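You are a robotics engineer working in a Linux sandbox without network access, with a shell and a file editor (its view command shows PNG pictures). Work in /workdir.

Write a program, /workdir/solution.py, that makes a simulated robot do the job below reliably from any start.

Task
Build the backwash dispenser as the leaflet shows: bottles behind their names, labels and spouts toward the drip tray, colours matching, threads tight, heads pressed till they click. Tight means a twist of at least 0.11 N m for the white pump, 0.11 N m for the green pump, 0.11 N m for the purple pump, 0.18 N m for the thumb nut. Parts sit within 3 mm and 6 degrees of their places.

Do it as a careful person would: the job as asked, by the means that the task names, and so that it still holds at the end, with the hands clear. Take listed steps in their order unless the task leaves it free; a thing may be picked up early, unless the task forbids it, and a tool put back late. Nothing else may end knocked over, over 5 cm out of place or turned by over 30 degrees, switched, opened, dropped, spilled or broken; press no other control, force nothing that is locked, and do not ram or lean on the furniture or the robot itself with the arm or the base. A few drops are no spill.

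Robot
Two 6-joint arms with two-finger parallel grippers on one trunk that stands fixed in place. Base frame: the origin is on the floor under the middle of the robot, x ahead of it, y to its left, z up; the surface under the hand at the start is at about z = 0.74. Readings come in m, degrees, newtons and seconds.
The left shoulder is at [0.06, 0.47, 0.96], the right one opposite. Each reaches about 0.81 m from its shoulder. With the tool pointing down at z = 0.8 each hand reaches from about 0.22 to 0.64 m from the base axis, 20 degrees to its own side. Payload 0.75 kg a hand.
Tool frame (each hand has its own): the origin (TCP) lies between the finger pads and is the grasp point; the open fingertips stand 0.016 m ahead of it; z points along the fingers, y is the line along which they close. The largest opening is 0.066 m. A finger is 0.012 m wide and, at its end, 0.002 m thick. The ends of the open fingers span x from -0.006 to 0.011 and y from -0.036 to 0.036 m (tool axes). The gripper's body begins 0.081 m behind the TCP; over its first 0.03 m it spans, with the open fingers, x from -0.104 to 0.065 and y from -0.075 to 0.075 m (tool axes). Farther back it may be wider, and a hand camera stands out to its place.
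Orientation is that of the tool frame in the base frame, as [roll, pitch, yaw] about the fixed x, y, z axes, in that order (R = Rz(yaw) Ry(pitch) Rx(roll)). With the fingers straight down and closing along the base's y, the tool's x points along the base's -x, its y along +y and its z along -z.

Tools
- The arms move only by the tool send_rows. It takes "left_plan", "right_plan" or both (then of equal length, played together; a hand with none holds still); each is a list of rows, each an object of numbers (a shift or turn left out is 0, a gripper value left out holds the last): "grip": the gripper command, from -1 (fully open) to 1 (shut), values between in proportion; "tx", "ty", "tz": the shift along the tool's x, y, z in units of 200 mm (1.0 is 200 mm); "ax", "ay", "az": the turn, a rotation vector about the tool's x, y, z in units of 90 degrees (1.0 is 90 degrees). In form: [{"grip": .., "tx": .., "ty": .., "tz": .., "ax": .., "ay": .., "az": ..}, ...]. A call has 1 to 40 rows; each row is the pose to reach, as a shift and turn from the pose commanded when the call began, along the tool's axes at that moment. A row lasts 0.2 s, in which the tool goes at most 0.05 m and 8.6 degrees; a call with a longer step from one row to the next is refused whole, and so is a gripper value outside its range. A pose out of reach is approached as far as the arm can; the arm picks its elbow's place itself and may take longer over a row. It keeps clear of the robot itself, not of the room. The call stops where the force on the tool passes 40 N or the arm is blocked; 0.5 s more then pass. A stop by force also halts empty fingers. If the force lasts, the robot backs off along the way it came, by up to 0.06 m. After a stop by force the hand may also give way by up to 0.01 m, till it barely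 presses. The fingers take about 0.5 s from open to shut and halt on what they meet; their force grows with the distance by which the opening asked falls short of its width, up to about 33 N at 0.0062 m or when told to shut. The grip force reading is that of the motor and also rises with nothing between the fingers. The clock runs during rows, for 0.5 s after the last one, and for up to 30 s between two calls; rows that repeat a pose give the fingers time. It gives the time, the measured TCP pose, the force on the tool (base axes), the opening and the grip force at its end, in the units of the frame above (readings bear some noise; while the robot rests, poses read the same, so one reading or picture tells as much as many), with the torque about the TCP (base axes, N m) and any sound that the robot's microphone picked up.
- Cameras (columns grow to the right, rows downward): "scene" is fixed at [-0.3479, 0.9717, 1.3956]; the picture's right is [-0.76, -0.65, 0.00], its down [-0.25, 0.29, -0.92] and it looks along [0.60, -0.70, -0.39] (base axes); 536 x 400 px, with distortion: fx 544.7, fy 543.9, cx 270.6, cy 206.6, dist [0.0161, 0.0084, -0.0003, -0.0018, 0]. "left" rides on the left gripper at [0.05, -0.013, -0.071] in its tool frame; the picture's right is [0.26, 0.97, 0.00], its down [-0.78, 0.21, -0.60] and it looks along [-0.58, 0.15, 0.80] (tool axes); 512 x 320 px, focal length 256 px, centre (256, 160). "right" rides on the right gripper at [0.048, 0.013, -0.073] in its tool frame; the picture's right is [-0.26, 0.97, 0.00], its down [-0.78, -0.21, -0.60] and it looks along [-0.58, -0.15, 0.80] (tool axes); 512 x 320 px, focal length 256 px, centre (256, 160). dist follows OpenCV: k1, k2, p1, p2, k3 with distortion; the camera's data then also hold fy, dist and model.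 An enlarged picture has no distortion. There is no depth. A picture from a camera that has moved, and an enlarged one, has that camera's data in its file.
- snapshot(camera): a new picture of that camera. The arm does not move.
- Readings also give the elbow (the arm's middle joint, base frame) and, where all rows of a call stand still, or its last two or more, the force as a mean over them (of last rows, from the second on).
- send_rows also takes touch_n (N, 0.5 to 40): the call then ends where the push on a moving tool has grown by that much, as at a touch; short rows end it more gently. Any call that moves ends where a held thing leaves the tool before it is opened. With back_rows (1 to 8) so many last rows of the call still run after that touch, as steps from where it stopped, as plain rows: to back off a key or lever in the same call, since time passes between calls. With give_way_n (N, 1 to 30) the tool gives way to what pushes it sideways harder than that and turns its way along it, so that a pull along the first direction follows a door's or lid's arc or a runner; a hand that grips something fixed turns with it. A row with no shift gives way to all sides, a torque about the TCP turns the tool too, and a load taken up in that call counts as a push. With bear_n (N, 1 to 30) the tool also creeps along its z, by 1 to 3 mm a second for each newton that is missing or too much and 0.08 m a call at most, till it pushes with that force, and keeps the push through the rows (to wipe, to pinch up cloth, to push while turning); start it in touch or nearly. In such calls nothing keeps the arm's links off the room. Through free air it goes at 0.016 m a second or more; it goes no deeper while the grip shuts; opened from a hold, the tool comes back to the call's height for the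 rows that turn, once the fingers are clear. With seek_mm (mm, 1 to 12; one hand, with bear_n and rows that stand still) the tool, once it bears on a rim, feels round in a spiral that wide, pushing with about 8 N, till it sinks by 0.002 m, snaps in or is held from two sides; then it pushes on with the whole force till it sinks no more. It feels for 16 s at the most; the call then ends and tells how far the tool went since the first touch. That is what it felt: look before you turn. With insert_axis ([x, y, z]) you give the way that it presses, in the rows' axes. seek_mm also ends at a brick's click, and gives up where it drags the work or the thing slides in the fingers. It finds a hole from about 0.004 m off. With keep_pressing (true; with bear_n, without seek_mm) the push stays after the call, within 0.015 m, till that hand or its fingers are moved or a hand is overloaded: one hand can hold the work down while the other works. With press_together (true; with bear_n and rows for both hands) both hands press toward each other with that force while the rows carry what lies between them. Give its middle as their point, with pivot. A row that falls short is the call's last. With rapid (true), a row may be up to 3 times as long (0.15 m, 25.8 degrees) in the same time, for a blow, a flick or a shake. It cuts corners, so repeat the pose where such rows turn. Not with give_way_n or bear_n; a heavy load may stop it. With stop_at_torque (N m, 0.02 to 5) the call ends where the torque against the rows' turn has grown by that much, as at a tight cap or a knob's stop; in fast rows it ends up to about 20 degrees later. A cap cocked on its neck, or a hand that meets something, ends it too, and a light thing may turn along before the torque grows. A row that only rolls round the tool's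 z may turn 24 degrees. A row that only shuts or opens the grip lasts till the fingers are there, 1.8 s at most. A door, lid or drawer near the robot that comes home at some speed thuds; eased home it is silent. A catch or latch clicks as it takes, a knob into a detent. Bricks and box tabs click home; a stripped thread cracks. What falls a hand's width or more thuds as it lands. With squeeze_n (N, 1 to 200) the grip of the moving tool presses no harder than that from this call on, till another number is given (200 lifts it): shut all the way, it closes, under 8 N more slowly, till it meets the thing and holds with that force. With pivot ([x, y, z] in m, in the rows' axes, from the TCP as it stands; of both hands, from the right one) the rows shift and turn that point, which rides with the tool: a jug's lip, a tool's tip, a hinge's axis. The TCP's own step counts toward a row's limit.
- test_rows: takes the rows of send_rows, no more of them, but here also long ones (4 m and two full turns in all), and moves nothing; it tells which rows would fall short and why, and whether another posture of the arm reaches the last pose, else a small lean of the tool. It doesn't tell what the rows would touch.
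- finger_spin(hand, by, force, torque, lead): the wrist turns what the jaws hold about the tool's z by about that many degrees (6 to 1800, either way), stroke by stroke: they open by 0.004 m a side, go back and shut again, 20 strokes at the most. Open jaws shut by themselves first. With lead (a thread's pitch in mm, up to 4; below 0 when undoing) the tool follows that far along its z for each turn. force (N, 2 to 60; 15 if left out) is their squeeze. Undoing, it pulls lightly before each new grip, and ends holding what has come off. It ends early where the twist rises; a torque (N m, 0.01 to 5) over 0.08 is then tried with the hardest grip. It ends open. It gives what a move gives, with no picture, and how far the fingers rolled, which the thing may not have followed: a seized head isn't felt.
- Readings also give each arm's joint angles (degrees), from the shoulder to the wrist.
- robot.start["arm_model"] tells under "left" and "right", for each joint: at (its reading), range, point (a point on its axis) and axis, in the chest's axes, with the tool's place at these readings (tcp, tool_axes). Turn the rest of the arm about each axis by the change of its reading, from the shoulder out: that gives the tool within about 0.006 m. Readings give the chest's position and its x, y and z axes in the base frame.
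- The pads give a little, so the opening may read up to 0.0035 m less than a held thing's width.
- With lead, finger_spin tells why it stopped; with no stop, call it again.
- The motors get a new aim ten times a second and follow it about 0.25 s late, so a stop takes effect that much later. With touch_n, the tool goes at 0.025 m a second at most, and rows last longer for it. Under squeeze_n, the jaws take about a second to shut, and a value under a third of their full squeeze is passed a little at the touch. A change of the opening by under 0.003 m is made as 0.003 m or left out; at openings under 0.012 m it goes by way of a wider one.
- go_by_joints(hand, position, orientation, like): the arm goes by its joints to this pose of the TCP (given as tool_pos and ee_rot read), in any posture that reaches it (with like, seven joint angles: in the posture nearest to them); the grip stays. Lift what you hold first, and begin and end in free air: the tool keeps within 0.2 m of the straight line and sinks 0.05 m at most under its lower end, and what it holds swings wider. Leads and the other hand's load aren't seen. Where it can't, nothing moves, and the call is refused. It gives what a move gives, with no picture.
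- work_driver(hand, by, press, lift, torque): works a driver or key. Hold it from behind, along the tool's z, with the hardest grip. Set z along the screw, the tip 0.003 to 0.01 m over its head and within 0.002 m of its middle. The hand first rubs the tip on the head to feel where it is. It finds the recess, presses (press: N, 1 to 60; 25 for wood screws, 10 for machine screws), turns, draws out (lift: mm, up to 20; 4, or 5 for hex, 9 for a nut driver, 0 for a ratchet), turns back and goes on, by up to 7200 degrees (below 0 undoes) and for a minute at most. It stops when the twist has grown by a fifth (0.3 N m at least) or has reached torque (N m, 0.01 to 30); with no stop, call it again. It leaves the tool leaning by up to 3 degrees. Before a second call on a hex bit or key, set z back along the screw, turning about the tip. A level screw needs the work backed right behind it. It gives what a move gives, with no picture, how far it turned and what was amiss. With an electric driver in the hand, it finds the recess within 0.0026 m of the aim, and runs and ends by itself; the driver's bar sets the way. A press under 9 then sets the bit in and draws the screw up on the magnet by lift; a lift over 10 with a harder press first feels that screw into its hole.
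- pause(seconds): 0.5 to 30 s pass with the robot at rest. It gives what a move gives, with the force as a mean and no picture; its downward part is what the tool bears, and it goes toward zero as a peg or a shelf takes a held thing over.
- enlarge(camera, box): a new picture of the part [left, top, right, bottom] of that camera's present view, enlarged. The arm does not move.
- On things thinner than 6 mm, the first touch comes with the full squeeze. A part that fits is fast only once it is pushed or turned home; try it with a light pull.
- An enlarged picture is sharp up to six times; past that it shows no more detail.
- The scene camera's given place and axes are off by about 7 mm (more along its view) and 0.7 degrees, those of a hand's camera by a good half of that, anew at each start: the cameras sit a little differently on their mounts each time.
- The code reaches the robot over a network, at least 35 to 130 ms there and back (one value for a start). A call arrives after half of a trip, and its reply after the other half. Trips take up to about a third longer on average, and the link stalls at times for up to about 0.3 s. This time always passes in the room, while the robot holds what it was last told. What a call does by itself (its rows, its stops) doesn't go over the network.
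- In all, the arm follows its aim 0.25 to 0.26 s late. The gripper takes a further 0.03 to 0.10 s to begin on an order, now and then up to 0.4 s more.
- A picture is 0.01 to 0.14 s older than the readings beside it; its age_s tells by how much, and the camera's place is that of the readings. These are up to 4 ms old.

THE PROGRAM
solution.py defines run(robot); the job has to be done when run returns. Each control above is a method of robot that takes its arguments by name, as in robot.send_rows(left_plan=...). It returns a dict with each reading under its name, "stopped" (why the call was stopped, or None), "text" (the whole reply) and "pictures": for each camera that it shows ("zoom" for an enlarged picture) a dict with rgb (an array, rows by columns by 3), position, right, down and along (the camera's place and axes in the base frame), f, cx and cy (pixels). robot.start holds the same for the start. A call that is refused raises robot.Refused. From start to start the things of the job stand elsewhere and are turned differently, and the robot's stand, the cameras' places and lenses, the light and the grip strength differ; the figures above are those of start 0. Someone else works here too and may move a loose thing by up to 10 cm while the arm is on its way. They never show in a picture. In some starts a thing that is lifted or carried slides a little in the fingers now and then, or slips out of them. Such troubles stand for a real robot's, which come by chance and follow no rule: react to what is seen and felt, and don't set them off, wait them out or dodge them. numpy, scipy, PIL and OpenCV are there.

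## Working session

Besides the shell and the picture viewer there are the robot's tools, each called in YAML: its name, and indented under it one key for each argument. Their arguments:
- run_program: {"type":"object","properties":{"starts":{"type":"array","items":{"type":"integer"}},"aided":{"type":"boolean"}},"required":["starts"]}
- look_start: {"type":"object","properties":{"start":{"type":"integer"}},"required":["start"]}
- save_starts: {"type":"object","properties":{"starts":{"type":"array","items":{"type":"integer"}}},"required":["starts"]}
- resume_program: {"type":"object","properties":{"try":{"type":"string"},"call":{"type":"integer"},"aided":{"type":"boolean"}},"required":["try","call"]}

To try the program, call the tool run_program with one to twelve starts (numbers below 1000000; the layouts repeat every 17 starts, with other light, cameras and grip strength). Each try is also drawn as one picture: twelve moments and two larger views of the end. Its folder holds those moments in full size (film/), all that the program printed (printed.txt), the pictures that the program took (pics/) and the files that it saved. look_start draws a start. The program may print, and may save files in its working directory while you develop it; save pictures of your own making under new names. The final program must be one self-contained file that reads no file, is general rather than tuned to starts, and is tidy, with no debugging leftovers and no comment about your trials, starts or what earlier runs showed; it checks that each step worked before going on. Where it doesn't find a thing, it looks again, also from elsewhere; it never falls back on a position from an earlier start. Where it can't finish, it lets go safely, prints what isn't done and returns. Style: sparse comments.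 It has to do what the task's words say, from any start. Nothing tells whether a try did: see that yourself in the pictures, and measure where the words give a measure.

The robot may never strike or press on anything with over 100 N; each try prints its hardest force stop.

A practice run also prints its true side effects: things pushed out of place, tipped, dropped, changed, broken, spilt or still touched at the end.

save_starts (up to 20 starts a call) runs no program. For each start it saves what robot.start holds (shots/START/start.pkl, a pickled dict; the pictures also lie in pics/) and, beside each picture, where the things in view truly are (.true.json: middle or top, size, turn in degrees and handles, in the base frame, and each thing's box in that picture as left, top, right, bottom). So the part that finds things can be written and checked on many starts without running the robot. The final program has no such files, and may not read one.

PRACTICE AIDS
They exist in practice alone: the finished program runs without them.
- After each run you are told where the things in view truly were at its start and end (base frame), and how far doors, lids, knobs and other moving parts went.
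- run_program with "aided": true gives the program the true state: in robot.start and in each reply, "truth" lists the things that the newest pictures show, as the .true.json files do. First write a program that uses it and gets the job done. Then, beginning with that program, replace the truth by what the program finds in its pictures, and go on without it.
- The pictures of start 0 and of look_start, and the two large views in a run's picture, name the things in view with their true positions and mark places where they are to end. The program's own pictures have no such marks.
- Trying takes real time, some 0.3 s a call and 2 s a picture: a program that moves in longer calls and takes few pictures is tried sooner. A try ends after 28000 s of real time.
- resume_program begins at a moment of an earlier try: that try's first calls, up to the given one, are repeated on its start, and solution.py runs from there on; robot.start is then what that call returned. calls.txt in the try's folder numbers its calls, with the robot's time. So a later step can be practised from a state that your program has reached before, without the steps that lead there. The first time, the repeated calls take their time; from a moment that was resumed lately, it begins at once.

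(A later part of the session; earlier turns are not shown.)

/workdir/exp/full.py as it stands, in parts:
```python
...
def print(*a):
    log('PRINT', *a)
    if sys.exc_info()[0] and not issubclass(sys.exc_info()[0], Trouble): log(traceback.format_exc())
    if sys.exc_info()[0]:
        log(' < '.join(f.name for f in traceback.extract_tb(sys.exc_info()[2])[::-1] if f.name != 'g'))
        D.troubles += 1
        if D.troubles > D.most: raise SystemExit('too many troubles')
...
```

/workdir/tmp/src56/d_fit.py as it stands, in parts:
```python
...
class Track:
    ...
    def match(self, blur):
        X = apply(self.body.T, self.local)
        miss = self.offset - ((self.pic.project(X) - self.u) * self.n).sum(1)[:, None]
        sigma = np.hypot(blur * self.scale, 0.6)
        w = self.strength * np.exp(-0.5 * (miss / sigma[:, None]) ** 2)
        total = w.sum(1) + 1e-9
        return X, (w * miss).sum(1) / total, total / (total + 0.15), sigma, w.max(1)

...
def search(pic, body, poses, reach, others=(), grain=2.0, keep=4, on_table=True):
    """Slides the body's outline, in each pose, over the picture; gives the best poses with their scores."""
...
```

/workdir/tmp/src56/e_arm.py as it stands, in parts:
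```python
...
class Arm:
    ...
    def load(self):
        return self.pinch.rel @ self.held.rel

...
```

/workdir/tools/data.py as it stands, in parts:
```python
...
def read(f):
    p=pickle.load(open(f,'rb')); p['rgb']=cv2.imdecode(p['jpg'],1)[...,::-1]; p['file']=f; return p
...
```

```bash
cd /workdir && cat tools/tr.py; cat > tools/falls.py <<'E'
"""outcome of each forced or natural drop in the given runs"""
import sys,re,glob,pickle,numpy as np
NAME={'tray':'drip tray','grid':'drip grid','bar':'locking bar','nut':'thumb nut','white bottle':'shampoo refill bottle','green bottle':'conditioner refill bottle','purple bottle':'toner refill bottle'}
for d in [d for r in sys.argv[1:] for d in sorted(glob.glob('/workdir/runs/0%s_start*'%r))]:
    try: L=open(d+'/out.txt').read().splitlines()
    except OSError: continue
    F=sorted(glob.glob(d+'/p0*.pkl')); at=''
    for l in L:
        if m:=re.search(r'DROP .*?(\[.*?\])',l): at=re.sub(' +',' ',m[1])
        if m:=re.match(r'\[(\d+)\] PRINT Trouble: the (.*) slipped out',l):
            n=int(m[1]); name=NAME.get(m[2],m[2].replace('head','pump head'))
            def get(fs):
                for f in fs:
                    T=[t for t in pickle.load(open(f,'rb'))['truth'] or [] if t['name']==name]
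                    if T: return [((np.array(t['centre'])*1000).astype(int).tolist(),t['tilt']) for t in T]
            print(d[-12:],n,m[2],at or ('natural',get([f for f in F if int(f[-10:-5])<n][::-1][:3])),'->',get([f for f in F if int(f[-10:-5])>n][:25])); at=''
E
python tools/falls.py 48 | grep bottle; python tools/falls.py 32 33 34 36 37 38 44
```

```text
"""tr.py run start name [from to]: changes of a thing's truth over the pictures"""
import pickle,glob,sys,numpy as np
r,s,name=sys.argv[1:4]; a,b=(map(int,sys.argv[4:6]) if len(sys.argv)>4 else (0,1e9)); last=None; ln=0
for f in sorted(glob.glob('/workdir/runs/0%s_start%s/p?????w.pkl'%(r,s))):
    n=int(f[-10:-5])
    if not a<=n<=b: continue
    for t in pickle.load(open(f,'rb'))['truth'] or []:
        if t['name']==name:
            v=np.r_[t['centre'],t['yaw']/1000]
            if last is None or np.abs(v-last).max()>0.0025: print('%d..%d'%(ln,n),t['centre'],t['yaw'],t['tilt']); last=v
            ln=n
048_start191 420 purple bottle [532.7 -57.3 812.2] -> [([628, -145, 772], 97)]
048_start191 531 green bottle [530. 425.7 898.8] -> [([617, 407, 782], 76)]
048_start191 618 white bottle [512.2 136.9 805.7] -> [([432, 221, 766], 90)]
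048_start192 396 purple bottle [474.5 87.6 808.9] -> [([462, 207, 773], 102)]
048_start192 496 green bottle [404. 413.6 794.9] -> [([491, 500, 766], 90)]
048_start192 629 white bottle [462.9 263.4 788. ] -> [([437, 341, 766], 90)]
048_start194 292 purple bottle [443.4 22.5 802.8] -> [([347, 46, 766], 90)]
048_start194 530 green bottle [561.3 7.5 828.3] -> [([568, 3, 818], 13)]
048_start194 609 white bottle [467. 171.8 788.1] -> [([425, 279, 766], 90)]
048_start196 295 purple bottle [522.7 159.1 798.8] -> [([460, 258, 770], 98)]
048_start196 463 green bottle [511.4 476. 789.4] -> [([501, 476, 802], 0)]
048_start196 527 white bottle [573.9 118.6 811.4] -> [([592, 126, 821], 15)]
048_start198 385 purple bottle [446.8 62.1 793.7] -> [([455, -48, 766], 90)]
048_start198 503 green bottle [464.2 24.9 797.4] -> [([370, -29, 766], 90)]
048_start198 607 white bottle [597.2 1.1 808.5] -> [([613, -3, 818], 10)]
048_start199 269 purple bottle [404.7 501.4 900.8] -> [([-176, 401, 26], 90)]
032_start101 147 grid ('natural', [([375, 500, 755], 0)]) -> [([376, 492, 755], 0)]
032_start101 264 white bottle ('natural', [([347, 210, 852], 0)]) -> [([380, 315, 766], 90)]
032_start101 397 green bottle ('natural', [([372, 146, 850], 1)]) -> [([266, 197, 766], 90)]
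/032_start87 355 green bottle ('natural', [([525, 501, 802], 0)]) -> [([522, 504, 802], 0)]
/032_start95 443 nut ('natural', [([430, -435, 748], 0), ([399, -42, 793], 1)]) -> [([430, -435, 748], 0), ([383, -15, 748], 0)]
033_start104 1177 white pump ('natural', [([410, -349, 752], 82)]) -> [([408, -340, 755], 88)]
034_start119 153 green pump ('natural', [([472, -69, 759], 93)]) -> [([469, -73, 759], 93)]
034_start119 567 nut ('natural', [([386, -377, 748], 0), ([410, -16, 748], 0)]) -> [([386, -377, 748], 0), ([413, -12, 748], 0)]
034_start120 502 nut ('natural', [([409, 14, 794], 1), ([470, -368, 748], 0)]) -> [([423, 37, 794], 179), ([470, -368, 748], 0)]
034_start131 281 green bottle ('natural', [([515, 475, 850], 0)]) -> [([400, 498, 766], 90)]
036_start142 493 nut ('natural', [([284, -423, 748], 0), ([516, 94, 870], 0)]) -> [([314, -363, 748], 180), ([516, 94, 870], 0)]
036_start143 565 bar ('natural', [([532, 8, 882], 10)]) -> [([536, 10, 869], 16)]
036_start144 1141 purple pump ('natural', [([412, -31, 755], 88)]) -> [([397, -21, 752], 82)]
037_start145 219 purple bottle ('natural', [([480, 274, 852], 0)]) -> [([432, 248, 766], 90)]
037_start147 289 purple bottle ('natural', [([419, 51, 802], 0)]) -> [([507, 66, 778], 90)]
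037_start147 726 nut ('natural', [([435, -491, 748], 0), ([350, -178, 748], 0)]) -> [([398, -457, 789], 178), ([350, -178, 748], 0)]
038_start158 388 purple bottle ('natural', [([503, 280, 834], 0)]) -> [([637, -22, 774], 107)]
038_start161 220 purple bottle ('natural', [([447, 287, 802], 0)]) -> [([501, 327, 781], 77)]
044_start176 386 bar ('natural', [([510, -34, 883], 12)]) -> [([477, -66, 780], 137)]
044_start180 403 bar ('natural', [([574, 402, 802], 1)]) -> [([526, 337, 744], 0)]
```

```bash
cd /workdir && wc -l src/*.py && cat tools/build.sh
```

```text
   135 src/a_math.py
   167 src/b_shape.py
   101 src/base0.py
   185 src/c_models.py
   304 src/d_fit.py
   314 src/e_arm.py
   341 src/f_plan.py
   170 src/g_world.py
   344 src/h_find.py
   225 src/i_hands.py
   261 src/j_clear.py
   227 src/k_fit.py
   188 src/l_job.py
  2962 total
#!/bin/bash
# build.sh            -> final solution.py
# build.sh x.py ...   -> sources + dev harness + experiment files
cd /workdir
if [ $# = 0 ]; then cat src/[a-z]_*.py | grep -v 'self.note = ' > solution.py; else cat src/[a-z]_*.py exp/dev.py "$@" > solution.py; fi
python -c "import ast;ast.parse(open('solution.py').read())" && wc -l solution.py
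```

```bash
cd /workdir && cat src/k_fit.py src/l_job.py
```

```text
# ---------------------------------------------------------------- fitting parts

# How far over its seat a part meets the rim and is past it (mm), and how nearly square it has to be (degrees).
ENTRY = dict(tray=(6.3, 4.6, (0.6, 1.2, 0.4)), grid=(14, 8, (0.7, 1.5, 0.3)), bottle=(9.5, 4.5, (1, 1, 1)),
             bar=(28, 8, (0.5, 1.2, 0.2)), nut=(12, 10, (1, 1, 5)), pump=(14, 10.5, (1, 1, 5)), head=(11, 9, (1, 1, 1)))
BENEATH = dict(grid='tray', pump='bottle', head='pump')
# For threaded parts: height, width and depth of the grasp (mm), the squeeze to tighten with and the twist asked for.
THREADED = dict(nut=(12, 27, 9, 200, 0.18), pump=(12, 33.4, 8, 25, 0.11))
DRAG = 0.09     # N m that the joints' friction adds to a twist


class Fitting(Fetching):
    def off(self, part, goal=None):
        """How far the part is from a pose, else from its place, in that pose's axes, in mm and degrees."""
        offsets = [twist(inv(T) @ part.T) / margins(1, 1) for T in (self.goals(part) if goal is None else [goal])]
        return min(offsets, key=lambda d: abs(d[5]))

    def seated(self, part, height=2.0, turned=5.1):
        return (np.abs(self.off(part)) < (2.9, 2.9, height, 4, 4, turned)).all()

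    def seat(self, part, goal):
        """The part's goal as a node that rides on what the part is to sit on."""
        base = self.all(BENEATH[part.kind], part.colour)[0] if part.kind in BENEATH else self.stand
        play = (0, 0) if base is self.stand else (base.p - self.place(base)[:3, 3])[:2]
        return Node(inv(base.T) @ shift(*play) @ goal, base)

    def over(self, arm, seat, height):
        return self.carrying(arm, shift(z=height * MM) @ seat.T)

    def oversee(self, arm, part, seat):
        """Measures a part at its seat with the other camera in a new place; tells whether it showed."""
        for _ in range(2):
            self.watch(arm, np.vstack([apply(T, part.shape.corners * (1.2, 1.1, 1)) for T in (part.T, shift(z=0.02) @ seat.T)]))
            if self.sight(arm, part, seat) > 0.6:
                return True
        return False

    def dip(self, arm, pump, seat):
        """Lowers a pump's tube through the bottle's neck."""
        tip = -0.1 * EZ
        for _ in range(5):
            for _ in range(3):
                arm.settle(self.over(arm, seat, 122), margins((1.5, 1.5, 4), 2), apply(arm.load, tip), 2)
                self.sight(arm, pump, seat)
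                if norm(apply(inv(seat.T) @ pump.T, tip)[:2]) < 3 * MM:
                    break
            arm.slide(self.over(arm, seat, 96), 0.1, free=False)
            self.sight(arm, pump, seat)
            if self.off(pump, seat.T)[2] < 106 and norm(apply(inv(seat.T) @ pump.T, tip)[:2]) < 9 * MM:
                arm.slide(self.over(arm, seat, 55), 0.15)
                return self.sight(arm, pump, seat)
            arm.slide(shift(z=0.025) @ arm.hand.T, 0.15)
        raise Trouble(f'the tube of the {pump} does not go in')

    def enter(self, arm, part, seat):
        """Lowers the held part past the rim of its seat."""
        entry, inside, degrees = ENTRY[part.kind]
        scale, ends = margins((0.7, 0.7, 2), degrees), np.outer(pm(part.shape.hi[1]), EY)
        for attempt in range(6):
            arm.slide(self.over(arm, seat, entry + 9), 0.12)
            self.sight(arm, part, seat)
            H, point = self.over(arm, seat, 0), arm.load[:3, 3]
            for radius in (1.6, 2.2 + 0.3 * attempt):
                if not arm.sink(H, scale, point) and self.off(part, seat.T)[2] > (inside if part.kind in SMALL else 2):
                    arm.wiggle(H, point, 3, radius, 0.4)
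            shown = self.sight(arm, part, seat) > 0.55
            heights = apply(inv(seat.T) @ part.T, ends * (part.kind not in SMALL))[:, 2] / MM
            if shown and heights.max() < inside and norm(self.off(part, seat.T)[:2]) < 4.5:
                return
            if part.kind in ('tray', 'grid') and np.ptp(heights) > 3:
                seat.rel = seat.rel @ shift(*1.2 * MM * unit(ends[heights.argmin()]))
            arm.slide(self.over(arm, seat, entry + 16), 0.12)
            if attempt % 2:
                self.oversee(arm, part, seat)
        raise Trouble(f'the {part} does not go in')

    def lodged(self, part):
        return self.seated(part, ENTRY[part.kind][1], 45) if part.kind in SMALL else self.seated(part)

    def examine(self, part):
        """Looks afresh whether a part that is near its seat lies in it."""
        part.attach(None)
        arm, _ = self.view(part)
        goal = min(self.goals(part), key=lambda T: abs(self.off(part, T)[5]))
        part.fallen = not (self.find_stand(arm) and self.oversee(arm, part, self.seat(part, goal)) and self.lodged(part))
        part.attach(None if part.fallen else self.stand)
        return not part.fallen

    def install(self, part):
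        if part.fallen and self.depth_in_seat(part) and part in self.things and self.examine(part):
            return
        arm, goal = self.bring(part)
        seat = self.seat(part, goal)
        if not self.oversee(arm, part, seat):
            raise Trouble(f'the {part} does not show in the fingers')
        if part.kind == 'pump':
            self.dip(arm, part, seat)
        self.link.heard = ''
        self.enter(arm, part, seat)
        if part.kind in THREADED:
            H = arm.hand.T
            self.swing(arm, shift(z=-2 * MM) @ H, part.p, 0, self.arc(arm, H, part, self.space(part, arm=arm), 4)[0], free=False)
        if part.kind == 'head':
            self.press(arm, self.carrying(arm, seat.T), arm.load[:3, 3], (16, 24))
        arm.relax()
        self.withdraw(arm, self.release(arm, self.stand))
        part.fallen = False
        if not (self.sight(arm, part, seat) > 0.6 and self.lodged(part)) and not self.examine(part):
            raise Trouble(f'the {part} does not sit right')

    def clicked(self):
        return 'snap' in self.link.heard or 'click' in self.link.heard

    def press(self, arm, H, point, forces):
        for force in forces:
            if not self.clicked():
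                arm.wiggle(H, point, force, rows=5)

    def push_home(self, head):
        """Presses a head that has not clicked yet with the shut fingers."""
        if not self.clicked():
            arm, G, arc = self.wrench(self.all('pump', head.colour)[0])
            H = shift(*head.p) @ pinch((0, 0, 23), turn(EZ, -arc / 2) @ frame(G), 16)
            self.reach_for(arm, head, H, 0)
            arm.settle(H, margins(1.5, 3), tries=2)
            self.press(arm, H, (PAD * MM, 0, 16 * MM), (22, 30, 38))
            arm.slide(shift(z=0.03) @ H)
            arm.grip(WIDEST)
            self.find_hand(arm, {head: spread((0.5, 0.5, 5), 1)}, 9)
        if not self.clicked():
            raise Trouble(f'the {head} does not click')

    def aim(self, head):
        """Turns a head that is home till its spout points to the tray."""
        for _ in range(3):
            if abs(self.off(head)[5]) < 2.5:
                return
            move = Planner(self.arms, head, self.space(head)).direct(head.T, self.goals(head), 0)
            if not move:
                break
            arm, seat = move.arm, self.seat(head, move.goal)
            self.reach_for(arm, head, head.T @ move.grasp, move.gap)
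            arm.settle(head.T @ move.grasp, margins(1.2, 1.5), tries=4)
            arm.grip(0, 15)
            self.oversee(arm, head, seat)
            for _ in range(3):
                if abs(self.off(head)[5]) > 1:
                    self.swing(arm, arm.hand.T, head.p, 0, -self.off(head)[5], 0.25, free=False)
                    self.sight(arm, head, seat)
            arm.grip(move.gap, rows=2)
            self.withdraw(arm, head)
            self.sight(arm, head, seat)
        if abs(self.off(head)[5]) > 5:
            raise Trouble(f'the spout of the {head} points aside')

    def arc(self, arm, H, part, space, limit):
        """How far the hand can go round the part from H, clockwise and the other way."""
        turns = np.arange(-75, 76, 5)
        poses = [about(part.p, turn(EZ, a)) @ H for a in turns]
        Q = arm.joints(poses)
        ends = []
        for step in (-1, 1):
            k = len(turns) // 2
            while (0 <= k + step < len(turns) and strain(Q[k + step]) < limit and np.abs(Q[k + step] - Q[k]).max() < 15
                   and space.hand_room(arm, poses[k + step], int(THREADED[part.kind][1] + LET_GO)) > 2.5):
                k += step
            ends.append(turns[k])
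        return ends

    def swing(self, arm, H, axis, start, end, speed=1.0, **options):
        turns = np.linspace(start, end, int(abs(end - start) / 4) + 2)[1:]
        return arm.follow(arm.joints([about(axis, turn(EZ, a)) @ H for a in turns]), speed, **options)

    def wrench(self, part):
        """The arm, the grasp and the length of the best stroke for turning the part."""
        z, _, depth = THREADED[part.kind][:3]
        space, best = self.space(part, *self.all('head', part.colour)), (0, None, None, 0)
        for arm, lean, aside in itertools.product(self.arms, range(0, 76, 5), (-30, 0, 30)):
            G = pinch((0, 0, z), pointing(heading(part.p - arm.shoulder) + aside, lean), depth)
            H = shift(*self.place(part)[:3, 3]) @ G
            for limit in (1.5, 3, 5) if strain(arm.joints(H)) < 4 else ():
                lo, hi = self.arc(arm, H, part, space, limit)
                merit = (hi - lo) ** 0.5 / (1 + (lean / 80) ** 2 + limit / 12)
                best = max(best, (merit, arm, turn(EZ, hi) @ G, hi - lo), key=lambda b: b[0])
        if best[3] < 15:
            raise Trouble(f'there is no room to turn the {part}')
        return best[1:]

    def screw(self, part):
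        """Runs the part down its thread with a light grip, then tightens it with a firm one."""
        arm, G, arc = self.wrench(part)
        _, width, _, squeeze, torque = THREADED[part.kind]
        gap, turned, twists = int(width + LET_GO), 0, [0, 0]

        def stroke(squeeze, length, speed, **options):
            self.find_hand(arm, {part: spread((0.2, 0.2, 1), 0.01)})
            H = shift(*part.p) @ G
            if not arm.settle(H, margins(1.5, 2), tries=2):
                arm.sink(H, margins(1.5, 2), (0, 0, 0), patience=2)
            arm.grip(0, squeeze)
            if abs(arm.gap - width) > 4:
                raise Trouble(f'the fingers miss the {part}')
            stopped = self.swing(arm, shift(z=-MM) @ H, part.p, 0, -min(length, arc), speed, free=False, **options)
            went, felt = yaw_of(arm.hand.T @ inv(H)), arm.torque[2] - DRAG
            arm.grip(gap)
            self.swing(arm, H, part.p, went, 0)
            return 'torque' in (stopped or ''), felt
        self.reach_for(arm, part, shift(*part.p) @ G, gap)
        while sorted(twists)[-2] < torque and len(twists) < 14 and turned < 4000:
            turned += arc
            if stroke(10, arc, 1, stop_at_torque=0.08)[0]:
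                # A stop would jolt the part backward, so firm strokes run on till the fingers slide.
                # The twist felt at their end depends on where the knurl then is.
                for length in (25, 25, 11, 18, 32):
                    if sorted(twists)[-2] < torque:
                        twists.append(stroke(squeeze, length, 0.25)[1])
        self.withdraw(arm, part)
        if max(twists) < torque / 2:
            raise Trouble(f'the {part} does not get tight')
        if max(twists) < torque:
            print(f'Not done: the fingers slide on the {part} at {max(twists):.2f} N m.')
        if not self.seated(part, 1.5):
            self.oversee(arm, part, self.seat(part, self.place(part)))
        if not self.seated(part):
            raise Trouble(f'the {part} is tight but not down')


# ---------------------------------------------------------------- the job

MOST_TOW = 0.04, 12       # how far the stand may be drawn and turned


def dispenser_shape(s):
    s.box(pm(26, ROW), pm(144), (0, 170))


class Job(Fitting):
    def __init__(self, robot):
        super().__init__(robot)
        self.fitted = []

    def dispenser(self):
        return Node(np.eye(4), self.stand, built(dispenser_shape))

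    def post_grasp(self, arm, step):
        post = apply(self.stand.T, (ROW * MM, arm.side * POST * MM, 0.05))
        here, there, best = self.space(), self.space(*self.assembly()), (np.inf, None)
        for aside, lean in itertools.product(range(-40, 41, 10), range(45, 81, 5)):
            H = shift(*post) @ pinch((0, 0, 0), pointing(heading(post - arm.shoulder) + aside, lean), 6)
            cost = here.way_out(arm, H, 28)[0] + there.way_out(arm, shift(*step) @ H, 28)[0] + abs(aside) / 100
            best = min(best, (cost, H), key=lambda b: b[0])
        return best[1]

    def best_stand(self, effort):
        """The pose near its first one in which the stand makes for the least effort."""
        home, best = self.stand.T, (effort(), None)
        for share, turned in itertools.product((0.5, 1), (0, -0.5, 0.5, -1, 1)):
            self.stand.T = shift(-share * MOST_TOW[0]) @ self.bench @ turn(EZ, share * turned * MOST_TOW[1])
            hit = [b for b in self.things if b not in self.assembly() and overlap(b, self.stand) > -6]
            cost = 2 + share + abs(turned) + len(hit)
            if cost < best[0] and self.stand.p[0] < home[0, 3] and all(b.kind in SMALL for b in hit):
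                best = min(best, (cost + effort(), self.stand.T), key=lambda b: b[0])
        self.stand.T = home
        return best[1]

    def tow(self, effort):
        """Draws the stand a few centimetres nearer, post by post, if that spares much effort."""
        goal = Node(self.best_stand(effort), None, self.stand.shape)
        if goal.rel is None:
            return
        for part in self.loose():
            if overlap(part, goal) > -6:
                self.set_aside(part, [goal])
        self.draw_stand(goal)

    def draw_stand(self, goal):
        for arm in self.arms * 2:
            post, pivot = [np.array([ROW, side * POST, 0]) * MM for side in (arm.side, -arm.side)]
            step = apply(goal.T, post) - apply(self.stand.T, post)
            H = self.post_grasp(arm, step) if step[0] < -0.012 else None
            if H is not None:
                self.reach_for(arm, None, H, 28)
                arm.settle(H, margins(1.5, 2), tries=3)
                arm.grip(0)
                if arm.gap > 8:
                    start, post, pivot = arm.hand.p, *apply(self.stand.T, [post, pivot])
                    self.haul(arm, shift(*step[:2]) @ arm.hand.T)
                    went = (arm.hand.p - start) * (1, 1, 0)
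                    self.stand.T = shift(*went) @ about(post, align(post - pivot, post + went - pivot)) @ self.stand.T
                arm.grip(28, rows=2)
                self.withdraw(arm, None)
                self.watch(arm, apply(self.stand.T, self.stand.shape.corners))

    def clear_stand(self):
        """Moves what lies on the stand or would be shut in behind the dispenser."""
        dispenser = self.dispenser()
        self.regain()
        for part in self.loose():
            def effort(*extra):
                return self.access(part, self.loose(), extra)[0]
            if part.kind in SMALL and effort() > 12:
                self.tow(effort)
            if part.kind in SMALL and (overlap(part, self.stand) > -3 or effort(dispenser) > effort() + 2):
                self.set_aside(part, [dispenser])

    def stretch(self):
        """How awkward the bar and the pumps will be to fit."""
        move = self.plan(*self.all('bar'))
        far = [min(norm((self.place(pump)[:3, 3] - arm.shoulder)[:2]) for arm in self.arms) for pump in self.all('pump')]
        return (move.cost if move else 50) + max(max(far) - 0.69, 0) / 0.007

    def return_holder(self):
        while self.holder_trail:
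            holder, = self.all('holder')
            self.inspect(holder)
            self.drag(holder, self.holder_trail[-1])
            self.holder_trail.pop()

    def free_hand(self, arm):
        """After a trouble: puts back what the hand still holds, and backs off."""
        part = arm.held
        if part and part.kind != 'holder' and arm.empty:
            self.release(arm).fallen = True
            for bottle in self.all('bottle') if part.kind not in SMALL else ():
                bottle.fallen |= bottle in self.fitted and norm((bottle.p - part.middle)[:2]) < part.shape.radius + 0.06
            if self.depth_in_seat(part):
                part.T = shift(z=(self.place(part) - part.T)[2, 3] + 6 * MM * (part.kind in SMALL)) @ part.T
            else:
                self.lose(part)
        elif part and part.kind != 'holder':
            self.attempt(self.lift, arm, self.depth_in_seat(part) + 0.005)
            return self.lay_down(arm, *arm.origin)
        elif part:
            self.rough.add(self.release(arm))
        elif arm.gap < WIDEST - 3:
            arm.grip(arm.gap + LET_GO, rows=2)
        if arm.gap < WIDEST - 3 or self.space().hand_room(arm, arm.hand.T, WIDEST) < 10:
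            self.withdraw(arm, part)

    def fit(self, part):
        """Installs the part, and before it the bottles that a falling thing has knocked out of their seats."""
        for bottle in self.fitted:
            if bottle.fallen and bottle.parent and not self.examine(bottle):
                self.recheck(bottle)
        for bottle in self.fitted:
            if not bottle.parent:
                self.regain()
                if overlap(part, self.dispenser()) > 0:
                    self.set_aside(part, [])
                self.install(bottle)
        self.install(part)
        self.fitted.append(part)

    def attempt(self, step, *arguments):
        try:
            step(*arguments)
            return True
        except Exception as trouble:
            print(f'Trouble: {trouble}.')
            return False

    def persist(self, step, *arguments):
        """Does a step, and does it again after a trouble; tells whether it got done."""
        for _ in range(7):
            if self.attempt(step, *arguments):
                return True
            if not all(any(self.attempt(self.free_hand, arm) for _ in range(3)) for arm in self.arms):
                break
        return False

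    def agenda(self):
        """The steps in the leaflet's order."""
        yield 'finding the parts', self.explore
        yield 'clearing the stand', self.clear_stand
        for kind in RISE:
            parts = sorted(self.all(kind), key=lambda part: part.colour != 'green' if kind in SMALL else SLOT.get(part.colour, 0))
            for part in parts:
                yield f'fitting the {part}', self.fit, part
                if kind == 'pump':
                    yield f'tightening the {part}', self.screw, part
                if kind == 'head':
                    yield f'pressing the {part} home', self.push_home, part
                    yield f'aiming the {part}', self.aim, part
            if kind == 'bottle':
                yield 'drawing the stand within reach', self.tow, self.stretch
            for part in parts if kind == 'nut' else ():
                yield 'tightening a nut', self.screw, part
        for head in self.all('head'):
            yield f'checking the {head}', self.review, head

    def review(self, head):
        """Looks once more at a head, which the work on its neighbours may have moved."""
        if not self.examine(head):
            raise Trouble(f'the {head} is off its place')
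        self.aim(head)

    def rest(self):
        for arm in self.arms:
            self.go(arm, arm.parking)

    def build(self):
        for name, *step in self.agenda():
            if not self.persist(*step):
                print(f'Not done: {name}, and the steps after it.')
                break
        if not self.persist(self.return_holder):
            print('Not done: putting the holder back.')
        self.persist(self.rest)


def run(robot):
    cv2.setNumThreads(1)
    Job(robot).build()
```

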